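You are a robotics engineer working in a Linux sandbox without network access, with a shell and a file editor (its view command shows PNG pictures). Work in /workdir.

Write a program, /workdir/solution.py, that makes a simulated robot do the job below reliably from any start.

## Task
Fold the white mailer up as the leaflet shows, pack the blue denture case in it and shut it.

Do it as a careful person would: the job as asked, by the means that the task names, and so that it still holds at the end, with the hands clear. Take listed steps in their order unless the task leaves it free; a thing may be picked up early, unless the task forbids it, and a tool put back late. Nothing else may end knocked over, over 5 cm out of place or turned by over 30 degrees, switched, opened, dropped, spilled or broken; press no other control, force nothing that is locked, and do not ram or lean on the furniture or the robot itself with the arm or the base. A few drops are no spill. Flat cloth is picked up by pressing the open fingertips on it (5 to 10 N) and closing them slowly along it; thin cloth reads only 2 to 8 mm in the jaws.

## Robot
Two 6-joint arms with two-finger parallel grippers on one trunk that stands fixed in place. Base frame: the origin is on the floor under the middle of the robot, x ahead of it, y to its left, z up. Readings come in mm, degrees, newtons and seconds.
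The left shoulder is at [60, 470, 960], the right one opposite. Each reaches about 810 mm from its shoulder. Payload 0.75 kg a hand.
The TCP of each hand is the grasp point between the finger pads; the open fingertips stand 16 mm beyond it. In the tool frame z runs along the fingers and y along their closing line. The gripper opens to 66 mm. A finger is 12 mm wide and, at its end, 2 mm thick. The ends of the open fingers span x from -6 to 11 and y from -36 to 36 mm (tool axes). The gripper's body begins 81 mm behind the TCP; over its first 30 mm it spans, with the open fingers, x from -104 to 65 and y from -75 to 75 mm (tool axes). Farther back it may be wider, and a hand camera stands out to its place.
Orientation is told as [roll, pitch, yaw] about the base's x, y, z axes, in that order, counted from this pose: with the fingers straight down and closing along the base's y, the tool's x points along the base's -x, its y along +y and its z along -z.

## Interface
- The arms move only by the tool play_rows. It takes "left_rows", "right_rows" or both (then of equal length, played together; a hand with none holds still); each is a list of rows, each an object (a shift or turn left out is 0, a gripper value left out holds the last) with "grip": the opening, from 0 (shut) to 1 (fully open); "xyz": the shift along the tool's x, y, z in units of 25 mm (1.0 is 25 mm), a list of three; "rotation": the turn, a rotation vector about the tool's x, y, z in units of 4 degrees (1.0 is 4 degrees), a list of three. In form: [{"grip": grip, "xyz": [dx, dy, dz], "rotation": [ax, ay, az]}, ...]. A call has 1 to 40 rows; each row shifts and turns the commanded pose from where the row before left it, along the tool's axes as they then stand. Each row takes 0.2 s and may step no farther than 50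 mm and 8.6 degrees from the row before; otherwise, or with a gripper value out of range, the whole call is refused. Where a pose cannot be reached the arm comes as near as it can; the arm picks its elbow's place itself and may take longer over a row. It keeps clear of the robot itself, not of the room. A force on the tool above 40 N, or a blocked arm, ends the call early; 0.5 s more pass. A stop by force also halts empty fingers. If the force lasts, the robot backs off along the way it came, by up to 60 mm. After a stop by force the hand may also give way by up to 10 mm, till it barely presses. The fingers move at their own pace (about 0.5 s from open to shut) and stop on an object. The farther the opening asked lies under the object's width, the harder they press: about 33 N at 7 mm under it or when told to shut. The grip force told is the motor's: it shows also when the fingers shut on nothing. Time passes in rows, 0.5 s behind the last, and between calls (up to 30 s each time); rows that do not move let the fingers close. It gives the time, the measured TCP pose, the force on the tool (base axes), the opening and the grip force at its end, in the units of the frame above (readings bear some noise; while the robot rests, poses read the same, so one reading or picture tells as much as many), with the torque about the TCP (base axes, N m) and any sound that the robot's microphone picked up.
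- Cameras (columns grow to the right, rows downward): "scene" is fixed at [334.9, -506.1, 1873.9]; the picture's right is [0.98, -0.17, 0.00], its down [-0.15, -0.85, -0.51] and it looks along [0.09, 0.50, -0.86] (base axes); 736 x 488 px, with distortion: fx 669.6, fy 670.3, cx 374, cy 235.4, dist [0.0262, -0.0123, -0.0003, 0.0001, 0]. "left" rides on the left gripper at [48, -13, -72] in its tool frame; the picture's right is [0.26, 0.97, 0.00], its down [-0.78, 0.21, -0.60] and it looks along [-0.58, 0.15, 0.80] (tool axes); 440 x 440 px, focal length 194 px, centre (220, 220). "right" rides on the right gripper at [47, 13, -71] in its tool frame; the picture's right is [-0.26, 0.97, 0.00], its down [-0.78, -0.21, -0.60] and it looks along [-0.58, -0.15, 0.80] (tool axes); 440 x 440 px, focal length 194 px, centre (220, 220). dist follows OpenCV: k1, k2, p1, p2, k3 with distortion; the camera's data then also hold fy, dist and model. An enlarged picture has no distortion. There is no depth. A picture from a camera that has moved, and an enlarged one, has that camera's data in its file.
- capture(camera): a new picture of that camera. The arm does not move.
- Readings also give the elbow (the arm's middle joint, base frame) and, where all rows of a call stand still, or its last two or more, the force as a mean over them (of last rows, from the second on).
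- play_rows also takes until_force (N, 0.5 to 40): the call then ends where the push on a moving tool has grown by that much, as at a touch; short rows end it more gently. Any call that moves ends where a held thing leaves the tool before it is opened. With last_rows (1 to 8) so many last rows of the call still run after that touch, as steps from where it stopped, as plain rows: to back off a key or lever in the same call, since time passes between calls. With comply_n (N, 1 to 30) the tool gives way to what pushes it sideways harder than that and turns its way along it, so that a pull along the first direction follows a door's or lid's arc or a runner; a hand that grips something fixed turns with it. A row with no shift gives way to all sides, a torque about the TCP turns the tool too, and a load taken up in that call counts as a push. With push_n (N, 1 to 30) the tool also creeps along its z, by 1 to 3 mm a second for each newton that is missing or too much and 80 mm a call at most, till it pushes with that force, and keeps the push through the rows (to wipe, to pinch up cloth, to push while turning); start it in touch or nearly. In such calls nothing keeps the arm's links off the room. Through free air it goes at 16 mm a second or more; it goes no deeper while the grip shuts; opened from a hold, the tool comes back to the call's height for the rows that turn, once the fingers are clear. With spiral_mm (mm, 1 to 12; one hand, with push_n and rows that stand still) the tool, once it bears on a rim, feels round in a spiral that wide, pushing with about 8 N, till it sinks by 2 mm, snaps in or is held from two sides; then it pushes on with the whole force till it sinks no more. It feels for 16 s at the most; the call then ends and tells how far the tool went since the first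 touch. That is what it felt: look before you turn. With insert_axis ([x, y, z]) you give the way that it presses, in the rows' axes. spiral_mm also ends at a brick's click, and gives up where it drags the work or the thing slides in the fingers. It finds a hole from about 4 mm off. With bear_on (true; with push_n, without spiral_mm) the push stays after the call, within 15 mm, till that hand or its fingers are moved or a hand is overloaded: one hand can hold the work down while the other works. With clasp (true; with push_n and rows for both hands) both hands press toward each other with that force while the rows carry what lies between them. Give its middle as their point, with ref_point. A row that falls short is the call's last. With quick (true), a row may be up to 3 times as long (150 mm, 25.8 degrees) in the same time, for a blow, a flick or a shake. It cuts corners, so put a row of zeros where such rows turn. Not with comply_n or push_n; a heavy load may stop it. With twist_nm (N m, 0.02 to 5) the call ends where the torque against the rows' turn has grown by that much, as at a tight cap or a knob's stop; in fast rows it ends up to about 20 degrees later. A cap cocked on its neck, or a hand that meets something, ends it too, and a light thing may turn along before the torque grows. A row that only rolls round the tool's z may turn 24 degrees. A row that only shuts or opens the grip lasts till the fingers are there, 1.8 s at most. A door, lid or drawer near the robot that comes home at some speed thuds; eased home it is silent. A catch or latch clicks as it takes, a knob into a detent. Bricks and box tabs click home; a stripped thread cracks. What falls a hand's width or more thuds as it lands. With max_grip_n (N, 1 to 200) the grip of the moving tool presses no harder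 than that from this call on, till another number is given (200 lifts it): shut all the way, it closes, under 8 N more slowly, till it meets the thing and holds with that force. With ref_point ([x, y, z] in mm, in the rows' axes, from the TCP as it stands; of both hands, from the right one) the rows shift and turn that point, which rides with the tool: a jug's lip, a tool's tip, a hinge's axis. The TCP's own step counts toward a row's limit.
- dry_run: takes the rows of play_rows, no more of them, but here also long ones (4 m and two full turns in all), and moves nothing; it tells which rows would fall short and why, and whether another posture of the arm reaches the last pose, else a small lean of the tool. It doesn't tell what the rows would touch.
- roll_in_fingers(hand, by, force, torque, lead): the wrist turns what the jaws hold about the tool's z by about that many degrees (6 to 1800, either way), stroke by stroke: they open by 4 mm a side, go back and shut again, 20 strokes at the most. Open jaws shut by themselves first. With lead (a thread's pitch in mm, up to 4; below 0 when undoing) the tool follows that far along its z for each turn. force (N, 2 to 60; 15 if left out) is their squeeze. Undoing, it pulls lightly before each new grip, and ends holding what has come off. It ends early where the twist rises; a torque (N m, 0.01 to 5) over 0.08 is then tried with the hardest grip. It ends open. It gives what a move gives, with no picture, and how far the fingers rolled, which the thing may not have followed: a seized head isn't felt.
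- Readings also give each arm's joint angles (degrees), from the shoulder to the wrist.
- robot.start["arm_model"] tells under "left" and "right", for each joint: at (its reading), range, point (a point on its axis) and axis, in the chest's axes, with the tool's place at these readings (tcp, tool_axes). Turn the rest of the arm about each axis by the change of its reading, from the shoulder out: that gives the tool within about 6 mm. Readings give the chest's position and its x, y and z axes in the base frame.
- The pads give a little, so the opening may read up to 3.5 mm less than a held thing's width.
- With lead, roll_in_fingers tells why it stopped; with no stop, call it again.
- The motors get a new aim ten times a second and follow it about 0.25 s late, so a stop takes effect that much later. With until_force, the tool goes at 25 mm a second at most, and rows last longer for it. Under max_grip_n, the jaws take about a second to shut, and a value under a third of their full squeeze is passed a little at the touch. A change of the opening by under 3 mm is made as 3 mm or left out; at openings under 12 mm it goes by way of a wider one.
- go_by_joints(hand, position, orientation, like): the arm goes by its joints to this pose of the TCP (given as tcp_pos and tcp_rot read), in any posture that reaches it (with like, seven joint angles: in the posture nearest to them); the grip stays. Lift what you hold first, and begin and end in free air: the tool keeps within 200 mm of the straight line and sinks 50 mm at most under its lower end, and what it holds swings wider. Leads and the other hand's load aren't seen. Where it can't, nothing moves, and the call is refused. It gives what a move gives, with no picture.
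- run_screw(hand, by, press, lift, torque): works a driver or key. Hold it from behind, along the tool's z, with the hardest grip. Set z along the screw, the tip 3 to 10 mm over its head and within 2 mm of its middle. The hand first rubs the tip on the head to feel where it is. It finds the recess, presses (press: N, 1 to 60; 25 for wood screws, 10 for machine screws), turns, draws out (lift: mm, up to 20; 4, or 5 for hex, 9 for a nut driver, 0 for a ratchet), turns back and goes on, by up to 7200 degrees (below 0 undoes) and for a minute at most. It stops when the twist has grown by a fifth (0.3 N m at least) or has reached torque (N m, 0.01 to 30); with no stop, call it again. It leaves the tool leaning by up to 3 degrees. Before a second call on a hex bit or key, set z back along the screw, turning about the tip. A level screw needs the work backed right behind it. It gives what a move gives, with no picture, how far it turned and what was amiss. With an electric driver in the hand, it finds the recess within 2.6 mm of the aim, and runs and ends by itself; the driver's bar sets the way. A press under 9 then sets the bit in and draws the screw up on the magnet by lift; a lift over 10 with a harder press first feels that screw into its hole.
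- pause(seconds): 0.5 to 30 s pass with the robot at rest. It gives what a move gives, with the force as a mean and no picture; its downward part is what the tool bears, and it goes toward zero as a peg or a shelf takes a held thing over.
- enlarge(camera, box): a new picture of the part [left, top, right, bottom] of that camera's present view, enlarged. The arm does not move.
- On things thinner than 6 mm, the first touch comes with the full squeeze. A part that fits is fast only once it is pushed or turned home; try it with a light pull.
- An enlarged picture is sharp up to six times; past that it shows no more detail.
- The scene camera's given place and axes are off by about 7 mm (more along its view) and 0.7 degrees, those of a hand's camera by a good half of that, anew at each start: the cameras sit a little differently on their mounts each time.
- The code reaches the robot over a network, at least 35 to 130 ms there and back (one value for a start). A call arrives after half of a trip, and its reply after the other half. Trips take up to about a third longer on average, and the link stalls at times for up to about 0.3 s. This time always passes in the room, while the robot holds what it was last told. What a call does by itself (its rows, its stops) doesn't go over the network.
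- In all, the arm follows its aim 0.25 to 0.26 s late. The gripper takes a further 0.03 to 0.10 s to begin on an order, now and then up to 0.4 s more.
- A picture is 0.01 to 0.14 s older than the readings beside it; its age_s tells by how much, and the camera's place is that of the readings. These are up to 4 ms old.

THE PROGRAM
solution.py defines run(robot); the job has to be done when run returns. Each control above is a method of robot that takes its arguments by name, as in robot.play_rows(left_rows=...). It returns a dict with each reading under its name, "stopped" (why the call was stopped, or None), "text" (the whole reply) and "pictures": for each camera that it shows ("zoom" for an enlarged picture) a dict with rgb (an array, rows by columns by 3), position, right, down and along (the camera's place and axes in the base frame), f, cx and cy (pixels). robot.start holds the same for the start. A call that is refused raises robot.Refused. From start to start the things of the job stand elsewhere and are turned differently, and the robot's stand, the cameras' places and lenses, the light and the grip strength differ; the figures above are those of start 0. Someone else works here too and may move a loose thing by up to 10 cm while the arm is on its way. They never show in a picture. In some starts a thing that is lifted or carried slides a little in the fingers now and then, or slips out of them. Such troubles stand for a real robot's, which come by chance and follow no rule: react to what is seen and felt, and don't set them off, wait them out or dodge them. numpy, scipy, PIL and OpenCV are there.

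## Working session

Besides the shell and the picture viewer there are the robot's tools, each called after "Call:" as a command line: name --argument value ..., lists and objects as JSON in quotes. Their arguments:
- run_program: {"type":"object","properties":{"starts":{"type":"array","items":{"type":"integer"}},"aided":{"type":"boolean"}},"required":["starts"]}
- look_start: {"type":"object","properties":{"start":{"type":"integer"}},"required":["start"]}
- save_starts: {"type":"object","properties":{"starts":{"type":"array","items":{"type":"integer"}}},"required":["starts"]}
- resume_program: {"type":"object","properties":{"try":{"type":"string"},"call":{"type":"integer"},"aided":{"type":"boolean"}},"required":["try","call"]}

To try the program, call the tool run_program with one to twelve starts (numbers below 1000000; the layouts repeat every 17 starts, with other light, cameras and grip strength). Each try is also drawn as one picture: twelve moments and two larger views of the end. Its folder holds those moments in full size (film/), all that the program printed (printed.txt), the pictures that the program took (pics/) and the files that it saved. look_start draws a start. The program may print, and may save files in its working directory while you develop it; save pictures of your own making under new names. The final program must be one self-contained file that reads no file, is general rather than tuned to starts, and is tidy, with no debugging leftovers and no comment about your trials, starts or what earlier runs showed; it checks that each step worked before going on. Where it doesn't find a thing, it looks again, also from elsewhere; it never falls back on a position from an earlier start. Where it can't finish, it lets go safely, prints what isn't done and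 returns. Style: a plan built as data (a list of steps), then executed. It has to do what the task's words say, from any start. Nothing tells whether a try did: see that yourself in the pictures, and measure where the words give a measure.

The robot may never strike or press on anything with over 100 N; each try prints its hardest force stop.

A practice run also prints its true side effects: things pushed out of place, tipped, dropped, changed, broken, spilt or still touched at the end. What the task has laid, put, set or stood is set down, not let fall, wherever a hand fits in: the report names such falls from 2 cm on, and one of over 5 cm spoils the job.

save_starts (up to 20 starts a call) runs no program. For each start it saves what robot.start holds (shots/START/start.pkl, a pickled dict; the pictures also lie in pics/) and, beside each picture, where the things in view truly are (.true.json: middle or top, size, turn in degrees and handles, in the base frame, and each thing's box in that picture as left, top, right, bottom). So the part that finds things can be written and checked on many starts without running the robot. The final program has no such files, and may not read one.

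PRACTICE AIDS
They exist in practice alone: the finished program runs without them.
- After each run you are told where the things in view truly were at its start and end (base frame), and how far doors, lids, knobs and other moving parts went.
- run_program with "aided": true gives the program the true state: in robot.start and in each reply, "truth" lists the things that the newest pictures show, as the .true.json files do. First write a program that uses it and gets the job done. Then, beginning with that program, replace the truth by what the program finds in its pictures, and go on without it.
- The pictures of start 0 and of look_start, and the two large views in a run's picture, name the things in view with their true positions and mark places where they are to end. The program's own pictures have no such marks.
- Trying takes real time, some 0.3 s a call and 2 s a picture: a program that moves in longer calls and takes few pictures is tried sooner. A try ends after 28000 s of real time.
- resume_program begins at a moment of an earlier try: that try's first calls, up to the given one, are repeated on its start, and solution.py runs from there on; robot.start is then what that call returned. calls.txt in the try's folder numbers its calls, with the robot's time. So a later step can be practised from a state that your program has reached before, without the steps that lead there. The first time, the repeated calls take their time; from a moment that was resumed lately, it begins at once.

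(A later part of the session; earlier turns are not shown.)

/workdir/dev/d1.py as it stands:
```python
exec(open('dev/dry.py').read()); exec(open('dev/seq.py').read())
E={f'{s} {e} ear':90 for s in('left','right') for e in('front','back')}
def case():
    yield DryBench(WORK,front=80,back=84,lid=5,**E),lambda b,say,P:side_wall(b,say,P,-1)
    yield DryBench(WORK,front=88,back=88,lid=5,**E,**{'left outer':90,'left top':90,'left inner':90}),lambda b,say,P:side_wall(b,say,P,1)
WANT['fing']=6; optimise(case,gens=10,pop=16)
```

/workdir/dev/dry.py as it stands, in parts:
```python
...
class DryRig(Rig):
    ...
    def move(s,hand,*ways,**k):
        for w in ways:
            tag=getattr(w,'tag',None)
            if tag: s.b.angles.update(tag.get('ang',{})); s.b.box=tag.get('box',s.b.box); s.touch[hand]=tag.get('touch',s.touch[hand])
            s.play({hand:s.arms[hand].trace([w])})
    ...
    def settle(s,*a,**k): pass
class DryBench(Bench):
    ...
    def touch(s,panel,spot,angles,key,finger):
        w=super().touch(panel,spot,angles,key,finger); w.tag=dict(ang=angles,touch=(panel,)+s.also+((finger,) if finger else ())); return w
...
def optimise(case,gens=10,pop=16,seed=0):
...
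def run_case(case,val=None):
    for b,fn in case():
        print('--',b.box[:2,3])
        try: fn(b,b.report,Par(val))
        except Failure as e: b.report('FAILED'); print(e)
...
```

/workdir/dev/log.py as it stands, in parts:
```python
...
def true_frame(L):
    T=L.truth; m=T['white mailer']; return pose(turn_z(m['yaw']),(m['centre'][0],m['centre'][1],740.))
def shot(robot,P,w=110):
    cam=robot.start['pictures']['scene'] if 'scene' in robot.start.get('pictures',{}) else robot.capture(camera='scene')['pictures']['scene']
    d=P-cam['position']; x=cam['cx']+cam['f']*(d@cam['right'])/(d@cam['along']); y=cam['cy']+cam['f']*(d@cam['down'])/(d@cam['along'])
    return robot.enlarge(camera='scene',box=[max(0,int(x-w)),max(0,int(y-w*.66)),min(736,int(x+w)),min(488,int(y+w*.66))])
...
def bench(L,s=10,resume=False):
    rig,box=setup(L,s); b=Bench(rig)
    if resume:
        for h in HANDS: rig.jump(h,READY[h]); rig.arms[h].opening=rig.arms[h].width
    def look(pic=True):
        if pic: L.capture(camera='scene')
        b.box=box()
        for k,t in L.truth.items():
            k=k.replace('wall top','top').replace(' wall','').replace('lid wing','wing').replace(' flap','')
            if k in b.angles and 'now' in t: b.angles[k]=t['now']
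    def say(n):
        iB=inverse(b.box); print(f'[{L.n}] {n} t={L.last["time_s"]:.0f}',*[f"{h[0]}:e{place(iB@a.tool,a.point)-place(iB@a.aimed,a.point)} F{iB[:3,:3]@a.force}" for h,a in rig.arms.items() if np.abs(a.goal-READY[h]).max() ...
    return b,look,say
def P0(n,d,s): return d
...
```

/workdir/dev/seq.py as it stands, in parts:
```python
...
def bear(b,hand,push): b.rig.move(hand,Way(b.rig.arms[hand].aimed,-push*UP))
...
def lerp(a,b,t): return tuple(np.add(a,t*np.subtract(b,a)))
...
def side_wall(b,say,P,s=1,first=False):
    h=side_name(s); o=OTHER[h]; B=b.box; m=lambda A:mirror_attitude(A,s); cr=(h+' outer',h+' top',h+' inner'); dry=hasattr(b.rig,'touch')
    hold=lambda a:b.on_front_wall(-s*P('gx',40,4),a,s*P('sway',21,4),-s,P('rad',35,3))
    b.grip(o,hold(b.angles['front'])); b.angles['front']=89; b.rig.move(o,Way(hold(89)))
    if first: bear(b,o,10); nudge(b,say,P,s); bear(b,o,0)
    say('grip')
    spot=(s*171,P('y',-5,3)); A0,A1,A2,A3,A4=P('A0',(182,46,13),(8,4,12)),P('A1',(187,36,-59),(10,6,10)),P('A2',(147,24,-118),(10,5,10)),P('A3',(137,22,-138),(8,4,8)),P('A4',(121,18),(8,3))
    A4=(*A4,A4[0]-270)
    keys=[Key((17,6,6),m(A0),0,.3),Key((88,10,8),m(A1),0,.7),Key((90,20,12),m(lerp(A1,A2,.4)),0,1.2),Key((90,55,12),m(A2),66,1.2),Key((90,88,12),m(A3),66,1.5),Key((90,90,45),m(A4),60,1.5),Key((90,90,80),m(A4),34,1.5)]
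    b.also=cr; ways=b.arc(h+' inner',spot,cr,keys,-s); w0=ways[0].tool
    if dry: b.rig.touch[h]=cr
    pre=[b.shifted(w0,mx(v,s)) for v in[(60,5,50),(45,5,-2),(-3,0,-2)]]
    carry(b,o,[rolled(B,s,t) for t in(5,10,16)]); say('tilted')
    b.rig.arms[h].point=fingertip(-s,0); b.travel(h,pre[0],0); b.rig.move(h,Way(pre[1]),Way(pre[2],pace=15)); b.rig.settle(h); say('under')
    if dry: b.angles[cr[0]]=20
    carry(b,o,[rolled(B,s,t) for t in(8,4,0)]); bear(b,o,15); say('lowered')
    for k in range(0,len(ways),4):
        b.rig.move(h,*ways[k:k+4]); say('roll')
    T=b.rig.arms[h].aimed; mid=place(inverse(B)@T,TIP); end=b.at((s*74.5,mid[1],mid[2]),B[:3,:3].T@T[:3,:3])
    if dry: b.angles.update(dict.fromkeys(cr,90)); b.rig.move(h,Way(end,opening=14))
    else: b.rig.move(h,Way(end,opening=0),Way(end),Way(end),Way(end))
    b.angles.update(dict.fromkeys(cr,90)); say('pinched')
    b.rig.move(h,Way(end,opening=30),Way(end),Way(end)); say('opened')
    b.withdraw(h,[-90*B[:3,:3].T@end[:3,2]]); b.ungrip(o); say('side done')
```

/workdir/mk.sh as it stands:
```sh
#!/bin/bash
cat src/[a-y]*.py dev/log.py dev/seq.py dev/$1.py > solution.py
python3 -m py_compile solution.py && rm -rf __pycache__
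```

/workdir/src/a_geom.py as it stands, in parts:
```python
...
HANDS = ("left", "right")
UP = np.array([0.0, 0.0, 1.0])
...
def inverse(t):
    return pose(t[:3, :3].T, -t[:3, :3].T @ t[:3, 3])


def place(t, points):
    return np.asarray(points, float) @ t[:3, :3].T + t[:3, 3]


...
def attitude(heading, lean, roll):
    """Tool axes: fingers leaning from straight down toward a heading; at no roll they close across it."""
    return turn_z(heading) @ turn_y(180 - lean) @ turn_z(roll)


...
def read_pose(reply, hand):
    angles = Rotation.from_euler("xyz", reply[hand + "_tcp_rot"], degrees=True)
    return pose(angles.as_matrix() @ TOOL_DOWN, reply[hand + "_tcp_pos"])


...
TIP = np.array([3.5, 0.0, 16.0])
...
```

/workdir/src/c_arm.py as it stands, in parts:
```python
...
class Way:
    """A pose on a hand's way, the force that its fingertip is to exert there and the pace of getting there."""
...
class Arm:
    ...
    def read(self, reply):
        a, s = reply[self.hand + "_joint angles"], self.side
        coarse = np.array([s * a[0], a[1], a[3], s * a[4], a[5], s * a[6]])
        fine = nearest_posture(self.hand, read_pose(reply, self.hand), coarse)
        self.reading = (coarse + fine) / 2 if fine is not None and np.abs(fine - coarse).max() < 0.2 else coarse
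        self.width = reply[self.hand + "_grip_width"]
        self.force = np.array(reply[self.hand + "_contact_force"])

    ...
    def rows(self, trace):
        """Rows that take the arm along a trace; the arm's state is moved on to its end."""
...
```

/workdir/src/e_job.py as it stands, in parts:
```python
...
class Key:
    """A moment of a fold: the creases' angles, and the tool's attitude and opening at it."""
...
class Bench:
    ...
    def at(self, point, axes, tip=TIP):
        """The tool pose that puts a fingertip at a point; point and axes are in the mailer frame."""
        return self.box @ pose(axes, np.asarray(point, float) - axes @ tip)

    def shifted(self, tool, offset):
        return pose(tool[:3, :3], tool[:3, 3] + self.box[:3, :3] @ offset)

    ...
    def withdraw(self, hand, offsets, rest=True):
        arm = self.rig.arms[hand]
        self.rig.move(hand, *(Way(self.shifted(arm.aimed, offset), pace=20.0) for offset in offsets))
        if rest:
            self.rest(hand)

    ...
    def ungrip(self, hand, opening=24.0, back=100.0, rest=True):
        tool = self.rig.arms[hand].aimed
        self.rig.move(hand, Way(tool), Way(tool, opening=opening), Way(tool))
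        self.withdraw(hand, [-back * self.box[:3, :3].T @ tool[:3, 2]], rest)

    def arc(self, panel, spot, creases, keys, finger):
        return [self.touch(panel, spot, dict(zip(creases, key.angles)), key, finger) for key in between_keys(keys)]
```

View /workdir/pics/t.png

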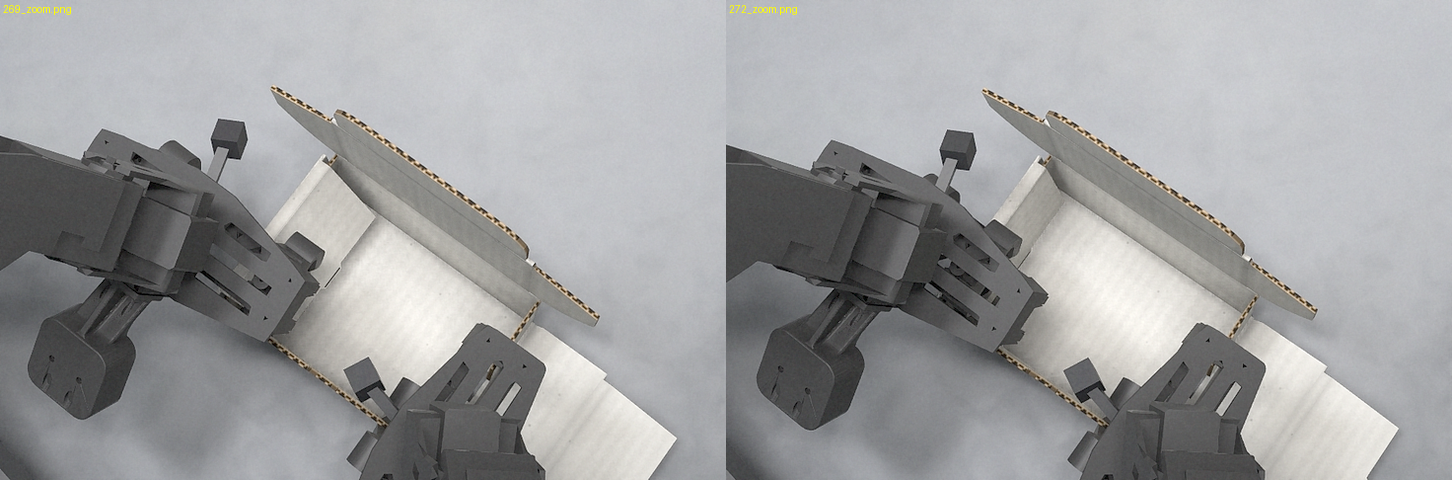

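```bash
cd /workdir; python3 - <<'EOF'
s=open('dev/seq.py').read()
s=s.replace("Key((90,90,45),m(A4),60,1.5),Key((90,90,80),m(A4),34,1.5)]","Key((90,88,45),m(A4),62,1.5)]; A5=P('A5',(100,15),(4,2)); A5=(*A5,A5[0]-270)")
s=s.replace("; w0=ways[0].tool\n","; w0=ways[0].tool\n    for t in(.25,.5,.75,1): ways.append(b.touch(h+' inner',(s*(171+12*t),spot[1]),dict(zip(cr,(90,87,45+33*t))),Key((),m(lerp(A4,A5,t)),62-26*t,1.5),-s))\n")
s=s.replace("end=b.at((s*74.5,mid[1],mid[2])","end=b.at((s*74.5,mid[1],mid[2])")
open('dev/seq.py','w').write(s)
s=open('dev/d1.py').read()
s=s.replace("WANT['fing']=6; optimise(case,gens=10,pop=16)","run_case(case)")
open('dev/d1.py','w').write(s)
EOF
python3 dev/d1.py | cut -c1-200 | egrep 'cost|!|FAIL|cannot'
cat > dev/e13.py <<'EOF'
def main(L):
    b,look,say=bench(L,resume=True); look()
    def say2(t):
        if t in('pinched','opened','side done'): say(t); print(L.last['left_grip_width'],L.last['right_grip_width'])
        if t=='roll': T=L.truth; print([T.get(f'{x} {k}',{}).get('now') for x in HANDS for k in('outer wall','wall top','inner wall')])
    side_wall(b,say2,P0,-1,True); look(); say('end')
    if b.angles['left inner']>80: side_wall(b,say2,P0,1); look(); say('end')
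EOF
./mk.sh e13
```

```text
roll           l body=19 fing=6 plate=37 !arms=20(rail@3/4) sing=30 | q [-53.  33. 104.  21.  35. 101.]
pinched        l body=19 !fing=1(f-1/left outer@0/1) plate=38 !arms=19(rail@0/1) sing=36 | q [-53.  33. 104.  21.  36. 101.]
opened         l body=19 fing=6 plate=38 !arms=19(rail@1/3) sing=36 | q [-53.  33. 104.  21.  36. 101.]
side done      r body=23 fing=8 plate=38 !arms=19(rail@1/52) sing=38 | q [ 25. -22. 112.   0.  75.   0.]
roll           r !body=8(cam/right wing@3/4) fing=4 arms=31 sing=35 | q [  54.   41.   82.    2.   35. -143.]
roll           r body=14 fing=4 !arms=20(rail@3/4) joint=21 sing=42 | q [  57.   49.   72.  -12.   48. -125.]
pinched        r body=14 !fing=2(f+1/right outer@0/1) !arms=19(rail@0/1) joint=21 | q [  57.   49.   72.  -12.   48. -125.]
opened         r body=14 fing=4 !arms=19(rail@0/3) joint=21 | q [  57.   49.   72.  -12.   48. -125.]
side done      l body=17 fing=4 !arms=19(rail@1/57) joint=24 sing=25 | q [-25. -22. 112.   0.  75.   0.]
```

Call:
resume_program --try "028_start10" --call 187 --aided true

```text
start 10: the program ran to its end; ended at 432 s after 43 calls; force stops 0; side effects: none; picture: runs/034_start10/film.png
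truly, at the start (base frame, mm): white mailer middle [429.0, 57.0, 741.0], turned -40.0 degrees; blue denture case middle [570.0, -127.0, 754.0], turned 92.0 degrees; white mailer inside top [431.0, 60.0, 743.0], turned -40.0 degrees; white mailer left back ear middle [404.0, 178.0, 741.0], turned to 0.0 degrees (shut 90.0, open 0.0); white mailer left wall top middle [325.0, 144.0, 741.0], turned to 0.0 degrees (shut 90.0, open 0.0); white mailer left outer wall middle [348.0, 125.0, 741.0], turned to -0.0 degrees (shut 90.0, open 0.0); white mailer left inner wall middle [303.0, 163.0, 741.0], turned to 0.0 degrees (shut 90.0, open 0.0); white mailer left lid wing middle [463.0, 231.0, 741.0], turned to 0.0 degrees (shut 90.0, open 0.0); white mailer back wall middle [479.0, 117.0, 741.0], turned to -0.0 degrees (shut 90.0, open 0.0); white mailer left front ear middle [305.0, 61.0, 741.0], turned to -0.0 degrees (shut 90.0, open 0.0); white mailer lid middle [528.0, 175.0, 741.0], turned to -0.0 degrees (shut 90.0, open 0.0); white mailer front wall middle [379.0, -2.0, 741.0], turned to 0.0 degrees (shut 90.0, open 0.0); white mailer tuck flap middle [575.0, 231.0, 741.0], turned to -0.0 degrees (shut 90.0, open 0.0); white mailer right front ear middle [454.0, -64.0, 741.0], turned to -0.0 degrees (shut 90.0, open 0.0); white mailer right back ear middle [552.0, 53.0, 741.0], turned to 0.0 degrees (shut 90.0, open 0.0); white mailer right lid wing middle [594.0, 120.0, 741.0], turned to 0.0 degrees (shut 90.0, open 0.0)
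truly, at the end (base frame, mm): white mailer middle [390.0, 60.0, 741.0], turned -78.0 degrees; blue denture case middle [570.0, -129.0, 754.0], turned 94.0 degrees; white mailer inside top [394.0, 60.0, 743.0], turned -78.0 degrees; white mailer left lid wing middle [428.0, 155.0, 845.0], turned to 2.4 degrees (shut 90.0, open 0.0); white mailer tuck flap middle [445.0, 71.0, 916.0], turned to 0.0 degrees (shut 90.0, open 0.0); white mailer left wall top middle [367.0, 169.0, 786.0], turned to 44.8 degrees (shut 90.0, open 0.0); white mailer left inner wall middle [372.0, 147.0, 801.0], turned to 57.3 degrees (shut 90.0, open 0.0); white mailer left outer wall middle [371.0, 153.0, 762.0], turned to 49.9 degrees (shut 90.0, open 0.0); white mailer left back ear middle [407.0, 141.0, 770.0], turned to 87.3 degrees (shut 90.0, open 0.0); white mailer left front ear middle [342.0, 126.0, 770.0], turned to 89.4 degrees (shut 90.0, open 0.0); white mailer lid middle [447.0, 71.0, 844.0], turned to 9.7 degrees (shut 90.0, open 0.0); leaflet middle [621.0, 400.0, 873.0], turned -53.0 degrees; white mailer right inner wall middle [423.0, -101.0, 744.0], turned to 1.4 degrees (shut 90.0, open 0.0); white mailer back wall middle [444.0, 71.0, 768.0], turned to 81.7 degrees (shut 90.0, open 0.0); white mailer front wall middle [336.0, 48.0, 767.0], turned to 81.4 degrees (shut 90.0, open 0.0); white mailer right lid wing middle [464.0, -13.0, 845.0], turned to 0.0 degrees (shut 90.0, open 0.0)
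truly, parts that move: white mailer left back ear turns from 90 (shut) to 0 (open) degrees: 0 at the start, 0 to 92.5 on the way, 87.3 at the end; white mailer left wall top turns from 90 (shut) to 0 (open) degrees: 0 at the start, 0 to 85.5 on the way, 44.8 at the end; white mailer left outer wall turns from 90 (shut) to 0 (open) degrees: -0 at the start, -0 to 90.8 on the way, 49.9 at the end; white mailer left inner wall turns from 90 (shut) to 0 (open) degrees: 0 at the start, 0 to 110.5 on the way, 57.3 at the end; white mailer left lid wing turns from 90 (shut) to 0 (open) degrees: 0 at the start, 0 to 2.4 on the way, 2.4 at the end; white mailer back wall turns from 90 (shut) to 0 (open) degrees: -0 at the start, -0 to 90.8 on the way, 81.7 at the end; white mailer left front ear turns from 90 (shut) to 0 (open) degrees: -0 at the start, -0 to 97.6 on the way, 89.4 at the end; white mailer lid turns from 90 (shut) to 0 (open) degrees: -0 at the start, -0 to 10 on the way, 9.7 at the end
[36.3, 9.5, 8.4, 1.0, 1.3, 1.4]
[71.2, 7.7, 6.6, 1.0, 1.3, 1.4]
[90.8, 14.0, 11.5, 1.0, 1.3, 1.4]
[90.8, 48.2, 12.6, 1.0, 1.3, 1.4]
[85.6, 85.5, 16.1, 1.0, 1.3, 1.4]
[87.2, 80.4, 53.2, 1.0, 1.3, 1.4]
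[88.8, 82.7, 83.7, 1.0, 1.3, 1.4]
[36] pinched t=417 l:e[0.5 0.9 3.9] F[-4.1 -2.1  6.5] r:e[ 4.8 -3.3 -2.4] F[-2.7  1.6 15.4] [390.0, 59.0, 741.0] y-79.0 t0 bw=82 fw=86 lbe=90 lfe=90 liw=110 llw=2 low=90 lwt=70 lid=10 rbe=89 rfe=99 riw=1 row=1 rwt=1
8.5 2.4
[37] opened t=418 l:e[2.2 0.1 3.3] F[-1.3 -1.3  2.6] r:e[ 4.7 -3.1 -1.9] F[-2.8  0.8 13.9] [390.0, 59.0, 742.0] y-79.0 t0 bw=82 fw=86 lbe=89 lfe=89 liw=96 llw=2 low=89 lwt=69 lid=10 rbe=89 rfe=99 riw=1 row=1 rwt=1
29.8 2.4
[42] side done t=432 [390.0, 60.0, 741.0] y-78.0 t0 bw=82 fw=81 lbe=87 lfe=89 liw=57 llw=2 low=50 lwt=45 lid=10 rbe=89 rfe=99 riw=1 row=1 rwt=1
29.5 24.4
[43] end t=432 [390.0, 60.0, 741.0] y-78.0 t0 bw=82 fw=81 lbe=87 lfe=89 liw=57 llw=2 low=50 lwt=45 lid=10 rbe=89 rfe=99 riw=1 row=1 rwt=1
```

```bash
cd /workdir; cat >> dev/log.py <<'EOF'
def raw(L,h,d,n=1,rot=(0,0,0),grip=None,still=1,**k):
    R=read_pose(L.last,h)[:3,:3]; rows=[{'xyz':[float(v) for v in R.T@np.array(d,float)/25/n],'rotation':[float(v) for v in R.T@np.array(rot,float)/4/n]} for _ in range(n)]+[{'xyz':[0,0,0]}]*still
    if grip is not None: rows[0]['grip']=grip/66
    return L.play_rows(**{h+'_rows':rows},**k)
EOF
cat > dev/e15.py <<'EOF'
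def main(L):
    L.capture(camera='scene'); B=true_frame(L); h='left'
    def say(t): T=L.truth; print(t,place(inverse(B)@read_pose(L.last,h),TIP),B[:3,:3].T@L.last[h+'_contact_force'],L.last[h+'_grip_width'],L.last[h+'_grasp_force'],[T.get(f'left {k}',{}).get('now') for k in('outer wall','wall top','inner wall')])
    say('start')
    raw(L,h,(0,0,0),grip=0,still=5,max_grip_n=12); say('12N')
    for k in range(8):
        r=raw(L,h,(0,0,-4),still=2); say('down')
        if r['stopped'] or 'click' in r['text']: break
    raw(L,h,(0,0,0),grip=30,still=3); say('open')
    raw(L,h,(0,0,100),n=5); say('up')
EOF
./mk.sh e15; sed -n 222,224p runs/034_start10/calls.txt
```

```text
222 415.3 s play_rows
223 416.7 s play_rows
224 418.1 s play_rows
```

Call:
resume_program --try "034_start10" --call 223 --aided true

```text
start 10: the program ran to its end; ended at 431 s after 12 calls; force stops 1, the hardest at 40 N; side effects: lab box front is still touched; picture: runs/035_start10/film.png
truly, at the start (base frame, mm): white mailer middle [429.0, 57.0, 741.0], turned -40.0 degrees; blue denture case middle [570.0, -127.0, 754.0], turned 92.0 degrees; white mailer inside top [431.0, 60.0, 743.0], turned -40.0 degrees; white mailer left back ear middle [404.0, 178.0, 741.0], turned to 0.0 degrees (shut 90.0, open 0.0); white mailer left wall top middle [325.0, 144.0, 741.0], turned to 0.0 degrees (shut 90.0, open 0.0); white mailer left outer wall middle [348.0, 125.0, 741.0], turned to -0.0 degrees (shut 90.0, open 0.0); white mailer left inner wall middle [303.0, 163.0, 741.0], turned to 0.0 degrees (shut 90.0, open 0.0); white mailer left lid wing middle [463.0, 231.0, 741.0], turned to 0.0 degrees (shut 90.0, open 0.0); white mailer back wall middle [479.0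, 117.0, 741.0], turned to -0.0 degrees (shut 90.0, open 0.0); white mailer left front ear middle [305.0, 61.0, 741.0], turned to -0.0 degrees (shut 90.0, open 0.0); white mailer lid middle [528.0, 175.0, 741.0], turned to -0.0 degrees (shut 90.0, open 0.0); white mailer front wall middle [379.0, -2.0, 741.0], turned to 0.0 degrees (shut 90.0, open 0.0); white mailer tuck flap middle [575.0, 231.0, 741.0], turned to -0.0 degrees (shut 90.0, open 0.0); white mailer right front ear middle [454.0, -64.0, 741.0], turned to -0.0 degrees (shut 90.0, open 0.0); white mailer right back ear middle [552.0, 53.0, 741.0], turned to 0.0 degrees (shut 90.0, open 0.0); white mailer right lid wing middle [594.0, 120.0, 741.0], turned to 0.0 degrees (shut 90.0, open 0.0)
truly, at the end (base frame, mm): white mailer middle [392.0, 57.0, 742.0], turned -79.0 degrees; blue denture case middle [570.0, -129.0, 754.0], turned 94.0 degrees; white mailer inside top [396.0, 58.0, 743.0], turned -79.0 degrees; white mailer right front ear middle [376.0, -19.0, 768.0], turned to 98.9 degrees (shut 90.0, open 0.0); white mailer left wall top middle [378.0, 131.0, 795.0], turned to 76.1 degrees (shut 90.0, open 0.0); white mailer front wall middle [340.0, 47.0, 768.0], turned to 86.4 degrees (shut 90.0, open 0.0); white mailer left lid wing middle [431.0, 152.0, 845.0], turned to 2.4 degrees (shut 90.0, open 0.0); white mailer left inner wall middle [379.0, 127.0, 770.0], turned to 102.9 degrees (shut 90.0, open 0.0); white mailer left outer wall middle [377.0, 134.0, 768.0], turned to 89.6 degrees (shut 90.0, open 0.0); white mailer left front ear middle [348.0, 125.0, 768.0], turned to 89.4 degrees (shut 90.0, open 0.0); white mailer left back ear middle [410.0, 137.0, 769.0], turned to 89.4 degrees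 (shut 90.0, open 0.0); white mailer right outer wall middle [412.0, -46.0, 742.0], turned to 1.0 degrees (shut 90.0, open 0.0); white mailer right back ear middle [439.0, -11.0, 769.0], turned to 89.0 degrees (shut 90.0, open 0.0); white mailer lid middle [448.0, 68.0, 844.0], turned to 9.7 degrees (shut 90.0, open 0.0); white mailer right wall top middle [418.0, -75.0, 743.0], turned to 1.3 degrees (shut 90.0, open 0.0); white mailer tuck flap middle [446.0, 67.0, 916.0], turned to 0.0 degrees (shut 90.0, open 0.0)
truly, parts that move: white mailer left back ear turns from 90 (shut) to 0 (open) degrees: 0 at the start, 0 to 92.5 on the way, 89.4 at the end; white mailer left wall top turns from 90 (shut) to 0 (open) degrees: 0 at the start, 0 to 85.5 on the way, 76.1 at the end; white mailer left outer wall turns from 90 (shut) to 0 (open) degrees: -0 at the start, -0 to 90.8 on the way, 89.6 at the end; white mailer left inner wall turns from 90 (shut) to 0 (open) degrees: 0 at the start, 0 to 110.5 on the way, 102.9 at the end; white mailer left lid wing turns from 90 (shut) to 0 (open) degrees: 0 at the start, 0 to 2.4 on the way, 2.4 at the end; white mailer back wall turns from 90 (shut) to 0 (open) degrees: -0 at the start, -0 to 90.8 on the way, 82.2 at the end; white mailer left front ear turns from 90 (shut) to 0 (open) degrees: -0 at the start, -0 to 97.6 on the way, 89.4 at the end; white mailer lid turns from 90 (shut) to 0 (open) degrees: -0 at the start, -0 to 10 on the way, 9.7 at the end
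start [-71.5  -1.2  15.3] [-2.9 -1.4  6.2] 8.5 25.6 [90.0, 69.6, 110.5]
12N [-71.5  -1.1  15.2] [-3.1 -2.7  5.3] 9.0 13.7 [90.0, 69.6, 110.4]
down [-71.4  -1.1  15.2] [-8.1 -3.8 12.3] 9.0 13.0 [90.0, 69.6, 110.4]
down [-71.1   0.   13.3] [-9.8 -5.6 17.4] 9.2 11.8 [90.0, 74.5, 105.8]
down [-71.1   0.9   9.7] [-9.3 -4.9 18.3] 9.2 12.2 [90.0, 75.4, 104.9]
down [-71.    1.4   6.3] [-7.9 -3.6 18.1] 9.2 12.6 [89.8, 76.4, 103.9]
down [-70.9   1.9   4.4] [-10.5  -5.4  21.4] 9.2 11.9 [89.7, 77.0, 103.3]
down [-70.6   2.4   4.1] [-12.7  -8.5  27. ] 9.2 12.2 [89.7, 77.2, 103.1]
down [-69.6   3.2   4.3] [-15.1  -9.3  32.8] 9.2 11.8 [89.7, 77.3, 103.0]
   >> 10 ['stopped in row 3 (left hand): the force on the tool passed its limit at 40 N (the readings are from after the stop); the commanded pose is now the measured one']
down [-68.4   4.2   4.5] [ 1.1 -0.6  1.6] 9.2 12.6 [89.7, 77.2, 103.1]
open [-68.9   3.8   4.8] [ 0.3  0.3 -0.3] 30.1 0.1 [89.6, 76.1, 102.9]
up [-73.3   1.4  94. ] [-0.5 -0.6 -3. ] 30.1 0.1 [89.6, 76.1, 102.9]
```

```bash
cd /workdir; cat > dev/e15.py <<'EOF'
def main(L):
    L.capture(camera='scene'); B=true_frame(L); h='left'
    def tip(): return place(inverse(B)@read_pose(L.last,h),TIP)
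    def say(t): T=L.truth; print(t,tip(),B[:3,:3].T@L.last[h+'_contact_force'],L.last[h+'_grip_width'],[T.get(k,{}).get('now') for k in('left outer wall','left wall top','left inner wall','back wall','front wall')])
    raw(L,h,B[:3,:3]@(np.array([-69.5,0,66])-tip()),n=3,grip=0,still=4,max_grip_n=200); say('over')
    for k in range(9):
        r=raw(L,h,(0,0,-4),still=2); say('down')
        if r['stopped'] or L.last[h+'_contact_force'][2]>29: break
    shot(L,B[:3,3]+(0,40,40),90)
    raw(L,h,(0,0,70),n=5); say('up')
    raw(L,'right',(0,0,0),grip=26,still=4); say('ungrip')
EOF
./mk.sh e15
```

```text
(no output)
```

Call:
resume_program --try "035_start10" --call 235 --aided true

```text
start 10: the program ran to its end; ended at 448 s after 15 calls; force stops 1, the hardest at 40 N; side effects: none; picture: runs/036_start10/film.png
truly, at the start (base frame, mm): white mailer middle [429.0, 57.0, 741.0], turned -40.0 degrees; blue denture case middle [570.0, -127.0, 754.0], turned 92.0 degrees; white mailer inside top [431.0, 60.0, 743.0], turned -40.0 degrees; white mailer left back ear middle [404.0, 178.0, 741.0], turned to 0.0 degrees (shut 90.0, open 0.0); white mailer left wall top middle [325.0, 144.0, 741.0], turned to 0.0 degrees (shut 90.0, open 0.0); white mailer left outer wall middle [348.0, 125.0, 741.0], turned to -0.0 degrees (shut 90.0, open 0.0); white mailer left inner wall middle [303.0, 163.0, 741.0], turned to 0.0 degrees (shut 90.0, open 0.0); white mailer left lid wing middle [463.0, 231.0, 741.0], turned to 0.0 degrees (shut 90.0, open 0.0); white mailer back wall middle [479.0, 117.0, 741.0], turned to -0.0 degrees (shut 90.0, open 0.0); white mailer left front ear middle [305.0, 61.0, 741.0], turned to -0.0 degrees (shut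 90.0, open 0.0); white mailer lid middle [528.0, 175.0, 741.0], turned to -0.0 degrees (shut 90.0, open 0.0); white mailer front wall middle [379.0, -2.0, 741.0], turned to 0.0 degrees (shut 90.0, open 0.0); white mailer tuck flap middle [575.0, 231.0, 741.0], turned to -0.0 degrees (shut 90.0, open 0.0); white mailer right front ear middle [454.0, -64.0, 741.0], turned to -0.0 degrees (shut 90.0, open 0.0); white mailer right back ear middle [552.0, 53.0, 741.0], turned to 0.0 degrees (shut 90.0, open 0.0); white mailer right lid wing middle [594.0, 120.0, 741.0], turned to 0.0 degrees (shut 90.0, open 0.0)
truly, at the end (base frame, mm): white mailer middle [388.0, 60.0, 741.0], turned -78.0 degrees; blue denture case middle [570.0, -129.0, 754.0], turned 94.0 degrees; white mailer inside top [392.0, 60.0, 743.0], turned -78.0 degrees; white mailer right front ear middle [373.0, -17.0, 768.0], turned to 98.9 degrees (shut 90.0, open 0.0); white mailer front wall middle [337.0, 48.0, 768.0], turned to 86.7 degrees (shut 90.0, open 0.0); white mailer left wall top middle [373.0, 133.0, 795.0], turned to 77.2 degrees (shut 90.0, open 0.0); white mailer left lid wing middle [425.0, 156.0, 845.0], turned to 2.4 degrees (shut 90.0, open 0.0); white mailer left inner wall middle [373.0, 129.0, 770.0], turned to 101.9 degrees (shut 90.0, open 0.0); white mailer left outer wall middle [372.0, 136.0, 768.0], turned to 89.6 degrees (shut 90.0, open 0.0); white mailer right outer wall middle [411.0, -43.0, 742.0], turned to 0.9 degrees (shut 90.0, open 0.0); white mailer lid middle [444.0, 72.0, 844.0], turned to 9.7 degrees (shut 90.0, open 0.0); white mailer right back ear middle [436.0, -7.0, 769.0], turned to 89.0 degrees (shut 90.0, open 0.0); white mailer left back ear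 middle [405.0, 140.0, 769.0], turned to 89.4 degrees (shut 90.0, open 0.0); white mailer tuck flap middle [442.0, 71.0, 916.0], turned to 0.0 degrees (shut 90.0, open 0.0); white mailer right wall top middle [417.0, -72.0, 743.0], turned to 1.3 degrees (shut 90.0, open 0.0); white mailer back wall middle [442.0, 71.0, 768.0], turned to 82.2 degrees (shut 90.0, open 0.0)
truly, parts that move: white mailer left back ear turns from 90 (shut) to 0 (open) degrees: 0 at the start, 0 to 89.4 on the way, 89.4 at the end; white mailer left wall top turns from 90 (shut) to 0 (open) degrees: 0 at the start, 0 to 77.3 on the way, 77.2 at the end; white mailer left outer wall turns from 90 (shut) to 0 (open) degrees: -0 at the start, -0 to 90 on the way, 89.6 at the end; white mailer left inner wall turns from 90 (shut) to 0 (open) degrees: 0 at the start, 0 to 110.5 on the way, 101.9 at the end; white mailer left lid wing turns from 90 (shut) to 0 (open) degrees: 0 at the start, 0 to 2.4 on the way, 2.4 at the end; white mailer back wall turns from 90 (shut) to 0 (open) degrees: -0 at the start, -0 to 82.3 on the way, 82.2 at the end; white mailer left front ear turns from 90 (shut) to 0 (open) degrees: -0 at the start, -0 to -0 on the way, -0 at the end; white mailer lid turns from 90 (shut) to 0 (open) degrees: -0 at the start, -0 to 9.7 on the way, 9.7 at the end
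over [-69.    2.5  77.5] [-3.3 -1.9  2. ] 0.0 [89.6, 76.1, 102.9, 82.2, 86.4]
down [-68.4   2.8  74.3] [-3.4 -1.4  2.2] 0.0 [89.6, 76.1, 102.9, 82.2, 86.5]
down [-67.2   3.4  71.3] [-2.6 -0.8  1.7] 0.0 [89.6, 76.1, 102.9, 82.2, 86.5]
down [-66.5   3.6  68.1] [-1.3 -0.6  1. ] 0.0 [89.6, 76.1, 102.9, 82.2, 86.5]
down [-65.6   3.4  63.6] [-2.  -1.7  1.1] 0.0 [89.6, 76.1, 102.9, 82.2, 86.5]
down [-64.6   3.8  60.6] [-1.1 -0.2  0.9] 0.0 [89.6, 76.1, 102.9, 82.2, 86.6]
down [-63.9   3.7  56.5] [-0.9  0.1  1.1] 0.0 [89.6, 76.1, 102.9, 82.2, 86.6]
down [-63.5   4.1  52.9] [-0.3 -0.5  1.9] 0.0 [89.6, 76.1, 102.9, 82.2, 86.6]
down [-62.4   4.1  50.7] [-0.3  1.3  2.6] 0.0 [89.6, 76.2, 102.8, 82.2, 86.6]
down [-60.7   4.4  48. ] [-0.2 -0.2  4.9] 0.0 [89.6, 76.9, 102.1, 82.2, 86.6]
up [-67.5  -0.3 100.9] [ 0.9 -0.5 -2.4] 0.0 [89.6, 77.2, 101.9, 82.2, 86.7]
ungrip [-66.9  -0.1 102.8] [ 1.3 -0.5 -1.6] 0.0 [89.6, 77.2, 101.9, 82.2, 86.7]
```

```bash
cd /workdir; sed -i "s/        for h in HANDS: rig.jump(h,READY\[h\]); rig.arms\[h\].opening=rig.arms\[h\].width/        for h in HANDS:\n            if resume is True or h in resume: rig.jump(h,READY[h] if resume is True else rig.arms[h].joints)\n            rig.arms[h].opening=rig.arms[h].width/" dev/log.py
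cat > dev/e15.py <<'EOF'
def main(L):
    b,look,_=bench(L,resume=('left',)); look(); B=b.box; h='left'; a=b.rig.arms[h]
    def say(t): T=L.truth; print(t,place(inverse(B)@a.tool,TIP),B[:3,:3].T@L.last[h+'_contact_force'],L.last[h+'_grip_width'],[T.get(k,{}).get('now') for k in('left outer wall','left wall top','left inner wall','back wall','front wall')])
    T=b.at((-72.5,0,58),attitude(0,8,90))
    b.rig.move(h,Way(b.shifted(T,(0,0,40)),opening=0),Way(b.shifted(T,(0,0,6))),max_grip_n=200); b.rig.settle(h); say('over')
    for f in(3,10,15,20,25,30):
        b.rig.move(h,Way(T,-f*UP),Way(T,-f*UP)); say(f)
    shot(L,B[:3,3]+(0,40,40),90)
    b.rig.move(h,Way(T),Way(b.shifted(T,(0,0,60)))); say('up')
    raw(L,'right',(0,0,0),grip=26,still=4); say('ungrip')
EOF
./mk.sh e15
```

```text
(no output)
```

Call:
resume_program --try "035_start10" --call 235 --aided true

```text
start 10: the program ran to its end; ended at 444 s after 14 calls; force stops 0; side effects: none; picture: runs/037_start10/film.png
truly, at the start (base frame, mm): white mailer middle [429.0, 57.0, 741.0], turned -40.0 degrees; blue denture case middle [570.0, -127.0, 754.0], turned 92.0 degrees; white mailer inside top [431.0, 60.0, 743.0], turned -40.0 degrees; white mailer left back ear middle [404.0, 178.0, 741.0], turned to 0.0 degrees (shut 90.0, open 0.0); white mailer left wall top middle [325.0, 144.0, 741.0], turned to 0.0 degrees (shut 90.0, open 0.0); white mailer left outer wall middle [348.0, 125.0, 741.0], turned to -0.0 degrees (shut 90.0, open 0.0); white mailer left inner wall middle [303.0, 163.0, 741.0], turned to 0.0 degrees (shut 90.0, open 0.0); white mailer left lid wing middle [463.0, 231.0, 741.0], turned to 0.0 degrees (shut 90.0, open 0.0); white mailer back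 wall middle [479.0, 117.0, 741.0], turned to -0.0 degrees (shut 90.0, open 0.0); white mailer left front ear middle [305.0, 61.0, 741.0], turned to -0.0 degrees (shut 90.0, open 0.0); white mailer lid middle [528.0, 175.0, 741.0], turned to -0.0 degrees (shut 90.0, open 0.0); white mailer front wall middle [379.0, -2.0, 741.0], turned to 0.0 degrees (shut 90.0, open 0.0); white mailer tuck flap middle [575.0, 231.0, 741.0], turned to -0.0 degrees (shut 90.0, open 0.0); white mailer right front ear middle [454.0, -64.0, 741.0], turned to -0.0 degrees (shut 90.0, open 0.0); white mailer right back ear middle [552.0, 53.0, 741.0], turned to 0.0 degrees (shut 90.0, open 0.0); white mailer right lid wing middle [594.0, 120.0, 741.0], turned to 0.0 degrees (shut 90.0, open 0.0)
truly, at the end (base frame, mm): white mailer middle [391.0, 57.0, 742.0], turned -78.0 degrees; blue denture case middle [570.0, -129.0, 754.0], turned 94.0 degrees; white mailer inside top [395.0, 58.0, 743.0], turned -78.0 degrees; white mailer right front ear middle [376.0, -19.0, 767.0], turned to 98.9 degrees (shut 90.0, open 0.0); white mailer front wall middle [340.0, 47.0, 768.0], turned to 87.9 degrees (shut 90.0, open 0.0); white mailer left lid wing middle [418.0, 151.0, 845.0], turned to 2.4 degrees (shut 90.0, open 0.0); white mailer left wall top middle [376.0, 131.0, 794.0], turned to 95.0 degrees (shut 90.0, open 0.0); white mailer right outer wall middle [412.0, -45.0, 742.0], turned to 0.9 degrees (shut 90.0, open 0.0); white mailer right back ear middle [436.0, -10.0, 767.0], turned to 89.0 degrees (shut 90.0, open 0.0); white mailer lid middle [436.0, 67.0, 844.0], turned to 9.7 degrees (shut 90.0, open 0.0); white mailer tuck flap middle [426.0, 65.0, 916.0], turned to 0.0 degrees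 (shut 90.0, open 0.0); white mailer left inner wall middle [377.0, 127.0, 768.0], turned to 84.2 degrees (shut 90.0, open 0.0); white mailer left outer wall middle [376.0, 134.0, 768.0], turned to 89.5 degrees (shut 90.0, open 0.0); white mailer left front ear middle [347.0, 125.0, 767.0], turned to 89.4 degrees (shut 90.0, open 0.0); white mailer right wall top middle [418.0, -75.0, 742.0], turned to 1.3 degrees (shut 90.0, open 0.0); white mailer left back ear middle [406.0, 137.0, 767.0], turned to 89.4 degrees (shut 90.0, open 0.0)
truly, parts that move: white mailer left back ear turns from 90 (shut) to 0 (open) degrees: 0 at the start, 0 to 89.4 on the way, 89.4 at the end; white mailer left wall top turns from 90 (shut) to 0 (open) degrees: 0 at the start, 0 to 95.4 on the way, 95 at the end; white mailer left outer wall turns from 90 (shut) to 0 (open) degrees: -0 at the start, -0 to 89.9 on the way, 89.5 at the end; white mailer left inner wall turns from 90 (shut) to 0 (open) degrees: 0 at the start, 0 to 102.9 on the way, 84.2 at the end; white mailer left lid wing turns from 90 (shut) to 0 (open) degrees: 0 at the start, 0 to 2.4 on the way, 2.4 at the end; white mailer back wall turns from 90 (shut) to 0 (open) degrees: -0 at the start, -0 to 88.4 on the way, 88.4 at the end; white mailer left front ear turns from 90 (shut) to 0 (open) degrees: -0 at the start, -0 to 89.4 on the way, 89.4 at the end; white mailer lid turns from 90 (shut) to 0 (open) degrees: -0 at the start, -0 to 9.7 on the way, 9.7 at the end
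over [-71.9   0.   63.8] [ 0.6 -0.1  1.1] 0.0 [89.6, 76.1, 102.9, 82.2, 86.5]
3 [-73.5  -1.   57.5] [-0.7 -0.6  7.6] 0.0 [89.9, 79.3, 99.8, 82.3, 86.5]
   >> 6 ['heard: click']
10 [-74.   -0.8  57.4] [ 0.2  0.1 13.4] 0.0 [89.5, 80.7, 98.5, 82.6, 86.6]
15 [-73.8  -1.1  55.8] [ 2.  -0.1 16.4] 0.0 [89.4, 93.9, 85.3, 88.3, 86.8]
20 [-73.7  -0.9  55.7] [ 3.4  1.8 20.4] 0.0 [89.5, 95.1, 84.2, 88.3, 86.9]
25 [-73.7  -0.6  55.7] [ 5.9  1.4 26.6] 0.0 [89.4, 95.3, 83.9, 88.3, 86.9]
30 [-73.9  -0.7  55.5] [ 5.5  0.5 29.7] 0.0 [89.4, 95.4, 83.8, 88.4, 86.9]
up [-71.6  -0.6 116.6] [ 0.7  0.4 -2.3] 0.0 [89.5, 95.0, 84.2, 88.4, 87.3]
ungrip [-71.6  -0.6 116.6] [-0.  -1.1 -1.9] 0.0 [89.5, 95.0, 84.2, 88.4, 87.9]
```

```bash
cd /workdir; python3 - <<'EOF'
s=open('dev/seq.py').read()
a=s.index("    if dry: b.angles.update(dict.fromkeys(cr,90)); b.rig.move(h,Way(end,opening=14))")
s=s[:a]+'''    b.angles.update(dict.fromkeys(cr,90)); low=b.shifted(end,(0,0,-5))
    if dry: b.rig.touch[h]=cr+('floor',); b.rig.move(h,Way(end,opening=14))
    else:
        b.rig.move(h,Way(end,opening=0),Way(end),Way(end),Way(end)); say('pinched')
        b.rig.move(h,Way(end),Way(end),Way(end),max_grip_n=16)
        b.rig.move(h,Way(end,-22*UP),Way(low,-22*UP,pace=2),Way(low,-22*UP)); say('dragged')
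    b.rig.move(h,Way(low),Way(low,opening=30),Way(low),Way(low),**({} if dry else dict(max_grip_n=200))); say('opened')
    ax=B[:3,:3].T@end[:3,:3]; top=b.at((s*72.8,-3,56.5),ax); b.rig.arms[h].point=TIP
    b.rig.move(h,Way(b.shifted(end,-55*ax[:,2])),Way(b.shifted(top,(0,0,8)),opening=0),Way(b.shifted(top,(0,0,8)))); b.rig.settle(h)
    b.rig.move(h,Way(top,pace=4),Way(top,-9*UP),Way(top,-18*UP),Way(top,-18*UP),Way(top,-18*UP)); say('pressed')
    b.rig.move(h,Way(top)); b.withdraw(h,[-50*ax[:,2]]); b.ungrip(o); say('side done')
'''
s=s.replace("bear(b,o,15); say('lowered')","bear(b,o,15); say('lowered'); B=b.box\n    if not dry: ways=plan()")
a=s.index("    b.also=cr; ways=b.arc(h+' inner'"); e=s.index("    if dry: b.rig.touch[h]=cr\n")
s=s[:a]+'''    def plan(): return b.arc(h+' inner',spot,cr,keys,-s)+[b.touch(h+' inner',(s*(171+11*t),spot[1]),dict(zip(cr,(90,87,45+33*t))),Key((),m(lerp(A4,A5,t)),62-26*t,1.5),-s) for t in(.25,.5,.75,1)]
    b.also=cr; ways=plan(); w0=ways[0].tool
'''+s[e:]
open('dev/seq.py','w').write(s)
EOF
python3 dev/d1.py | cut -c1-200 | egrep 'cost|!|FAIL|cannot'
cat > dev/e13.py <<'EOF'
def main(L):
    b,look,say=bench(L,resume=True); look()
    def say2(t):
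        if t=='lowered': a=dict(b.angles); look(False); b.angles=a
        if t in('pinched','dragged','pressed'): T=L.truth; print(t,L.last['left_grip_width'],L.last['right_grip_width'],L.last['left_contact_force'],L.last['right_contact_force'],[T.get(f'{x} {k}',{}).get('now') for x in HANDS for k in('outer wall','wall top','inner wall')])
    side_wall(b,say2,P0,-1,True); look(); say('end')
    if b.angles['left inner']>80: side_wall(b,say2,P0,1); look(); say('end')
EOF
./mk.sh e13
```

```text
roll           l body=19 fing=7 plate=37 !arms=20(rail@3/4) sing=30 | q [-53.  33. 104.  21.  35. 101.]
opened         l body=19 fing=3 plate=37 !arms=19(rail@0/5) sing=35 | q [-53.  34. 104.  21.  35. 101.]
pressed        l body=18 fing=8 plate=37 !arms=15(rail@3/11) sing=37 | q [-53.  28. 103.  18.  42. 105.]
side done      r body=18 fing=8 !arms=15(rail@0/51) sing=42 | q [ 25. -22. 112.   0.  75.   0.]
roll           r !body=8(cam/right wing@3/4) fing=4 arms=31 sing=35 | q [  54.   41.   82.    2.   35. -143.]
roll           r body=14 fing=4 !arms=20(rail@3/4) joint=21 sing=42 | q [  57.   49.   72.  -12.   48. -125.]
opened         r body=13 fing=3 !arms=19(rail@0/5) joint=21 | q [  57.   49.   72.  -12.   48. -125.]
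pressed        r body=10 fing=4 !arms=15(rail@4/11) joint=23 | q [  57.   45.   70.  -11.   54. -127.]
side done      l body=10 fing=4 !arms=15(rail@0/56) sing=25 | q [-25. -22. 112.   0.  75.   0.]
```

Call:
resume_program --try "028_start10" --call 187 --aided true

```text
start 10: the program crashed; ended at 429 s after 46 calls; force stops 0; side effects: lab box front is still touched; picture: runs/038_start10/film.png
truly, at the start (base frame, mm): white mailer middle [429.0, 57.0, 741.0], turned -40.0 degrees; blue denture case middle [570.0, -127.0, 754.0], turned 92.0 degrees; white mailer inside top [431.0, 60.0, 743.0], turned -40.0 degrees; white mailer left back ear middle [404.0, 178.0, 741.0], turned to 0.0 degrees (shut 90.0, open 0.0); white mailer left wall top middle [325.0, 144.0, 741.0], turned to 0.0 degrees (shut 90.0, open 0.0); white mailer left outer wall middle [348.0, 125.0, 741.0], turned to -0.0 degrees (shut 90.0, open 0.0); white mailer left inner wall middle [303.0, 163.0, 741.0], turned to 0.0 degrees (shut 90.0, open 0.0); white mailer left lid wing middle [463.0, 231.0, 741.0], turned to 0.0 degrees (shut 90.0, open 0.0); white mailer back wall middle [479.0, 117.0, 741.0], turned to -0.0 degrees (shut 90.0, open 0.0); white mailer left front ear middle [305.0, 61.0, 741.0], turned to -0.0 degrees (shut 90.0, open 0.0); white mailer lid middle [528.0, 175.0, 741.0], turned to -0.0 degrees (shut 90.0, open 0.0); white mailer front wall middle [379.0, -2.0, 741.0], turned to 0.0 degrees (shut 90.0, open 0.0); white mailer tuck flap middle [575.0, 231.0, 741.0], turned to -0.0 degrees (shut 90.0, open 0.0); white mailer right front ear middle [454.0, -64.0, 741.0], turned to -0.0 degrees (shut 90.0, open 0.0); white mailer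 right back ear middle [552.0, 53.0, 741.0], turned to 0.0 degrees (shut 90.0, open 0.0); white mailer right lid wing middle [594.0, 120.0, 741.0], turned to 0.0 degrees (shut 90.0, open 0.0)
truly, at the end (base frame, mm): white mailer middle [394.0, 58.0, 742.0], turned -78.0 degrees; blue denture case middle [570.0, -129.0, 754.0], turned 94.0 degrees; white mailer inside top [398.0, 59.0, 743.0], turned -78.0 degrees; white mailer right front ear middle [378.0, -18.0, 768.0], turned to 98.9 degrees (shut 90.0, open 0.0); white mailer front wall middle [342.0, 47.0, 768.0], turned to 87.1 degrees (shut 90.0, open 0.0); white mailer left inner wall middle [376.0, 144.0, 800.0], turned to 70.1 degrees (shut 90.0, open 0.0); white mailer left lid wing middle [430.0, 153.0, 845.0], turned to 2.4 degrees (shut 90.0, open 0.0); white mailer left wall top middle [372.0, 167.0, 787.0], turned to 35.5 degrees (shut 90.0, open 0.0); white mailer right outer wall middle [415.0, -45.0, 742.0], turned to 0.4 degrees (shut 90.0, open 0.0); white mailer right back ear middle [441.0, -9.0, 769.0], turned to 89.0 degrees (shut 90.0, open 0.0); white mailer left front ear middle [349.0, 125.0, 768.0], turned to 89.5 degrees (shut 90.0, open 0.0); white mailer lid middle [448.0, 69.0, 844.0], turned to 9.3 degrees (shut 90.0, open 0.0); white mailer left back ear middle [410.0, 139.0, 769.0], turned to 86.6 degrees (shut 90.0, open 0.0); white mailer left outer wall middle [375.0, 151.0, 763.0], turned to 51.6 degrees (shut 90.0, open 0.0); white mailer right wall top middle [421.0, -74.0, 742.0], turned to 1.2 degrees (shut 90.0, open 0.0); white mailer tuck flap middle [445.0, 68.0, 917.0], turned to 0.0 degrees (shut 90.0, open 0.0)
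truly, parts that move: white mailer left back ear turns from 90 (shut) to 0 (open) degrees: 0 at the start, 0 to 92.2 on the way, 86.6 at the end; white mailer left wall top turns from 90 (shut) to 0 (open) degrees: 0 at the start, 0 to 86.2 on the way, 35.5 at the end; white mailer left outer wall turns from 90 (shut) to 0 (open) degrees: -0 at the start, -0 to 90.7 on the way, 51.6 at the end; white mailer left inner wall turns from 90 (shut) to 0 (open) degrees: 0 at the start, 0 to 121 on the way, 70.1 at the end; white mailer left lid wing turns from 90 (shut) to 0 (open) degrees: 0 at the start, 0 to 2.4 on the way, 2.4 at the end; white mailer back wall turns from 90 (shut) to 0 (open) degrees: -0 at the start, -0 to 91.5 on the way, 84.5 at the end; white mailer left front ear turns from 90 (shut) to 0 (open) degrees: -0 at the start, -0 to 97.1 on the way, 89.5 at the end; white mailer lid turns from 90 (shut) to 0 (open) degrees: -0 at the start, -0 to 10 on the way, 9.3 at the end
pinched 8.5 2.4 [-3.1, 5.8, 7.6] [-0.7, 0.8, 16.9] [90.0, 69.4, 110.6, 1.0, 1.3, 1.4]
dragged 9.0 2.4 [1.7, 2.5, 23.5] [-0.1, 2.2, 16.0] [89.6, 79.6, 100.8, 1.0, 1.3, 1.4]
   >> 39 ['heard: click']
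pressed 8.1 2.9 [-0.6, -1.2, 15.0] [2.8, 3.4, 14.1] [90.4, 55.3, 120.4, 1.0, 1.3, 1.4]
   >> 46 ['stopped in row 3 (left hand): the held thing left the tool; the commanded pose is now the measured one']
Traceback (most recent call last):
  File "solution.py", line 598, in run
    try: main(L)
         ~~~~^^^
  File "solution.py", line 784, in main
    side_wall(b,say2,P0,-1,True); look(); say('end')
    ~~~~~~~~~^^^^^^^^^^^^^^^^^^^
  File "solution.py", line 778, in side_wall
    b.rig.move(h,Way(top)); b.withdraw(h,[-50*ax[:,2]]); b.ungrip(o); say('side done')
                            ~~~~~~~~~~^^^^^^^^^^^^^^^^^
  File "solution.py", line 526, in withdraw
    self.rig.move(hand, *(Way(self.shifted(arm.aimed, offset), pace=20.0) for offset in offsets))
    ~~~~~~~~~~~~~^^^^^^^^^^^^^^^^^^^^^^^^^^^^^^^^^^^^^^^^^^^^^^^^^^^^^^^^^^^^^^^^^^^^^^^^^^^^^^^^
  File "solution.py", line 420, in move
    self.play({hand: self.arms[hand].trace(ways)}, **options)
    ~~~~~~~~~^^^^^^^^^^^^^^^^^^^^^^^^^^^^^^^^^^^^^^^^^^^^^^^^
  File "solution.py", line 417, in play
    raise Failure("an arm was stopped on its way")
<run_path>.Failure: an arm was stopped on its way
```

```bash
cd /workdir; python3 - <<'EOF'
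s=open('dev/seq.py').read()
s=s.replace("b.rig.move(h,Way(b.shifted(end,-55*ax[:,2])),Way(b.shifted(top,(0,0,8)),opening=0),Way(b.shifted(top,(0,0,8)))); b.rig.settle(h)",
"b.rig.move(h,Way(b.shifted(end,-68*ax[:,2]))); hi=b.shifted(top,(0,0,20)); b.rig.move(h,Way(hi,opening=0),Way(hi),Way(hi),Way(b.shifted(top,(0,0,8)))); b.rig.settle(h)")
s=s.replace("max_grip_n=16","max_grip_n=18").replace("Way(end,-22*UP),Way(low,-22*UP,pace=2),Way(low,-22*UP)","Way(end,-24*UP),Way(low,-24*UP,pace=2),Way(low,-24*UP)")
open('dev/seq.py','w').write(s)
EOF
./mk.sh e13
```

```text
(no output)
```

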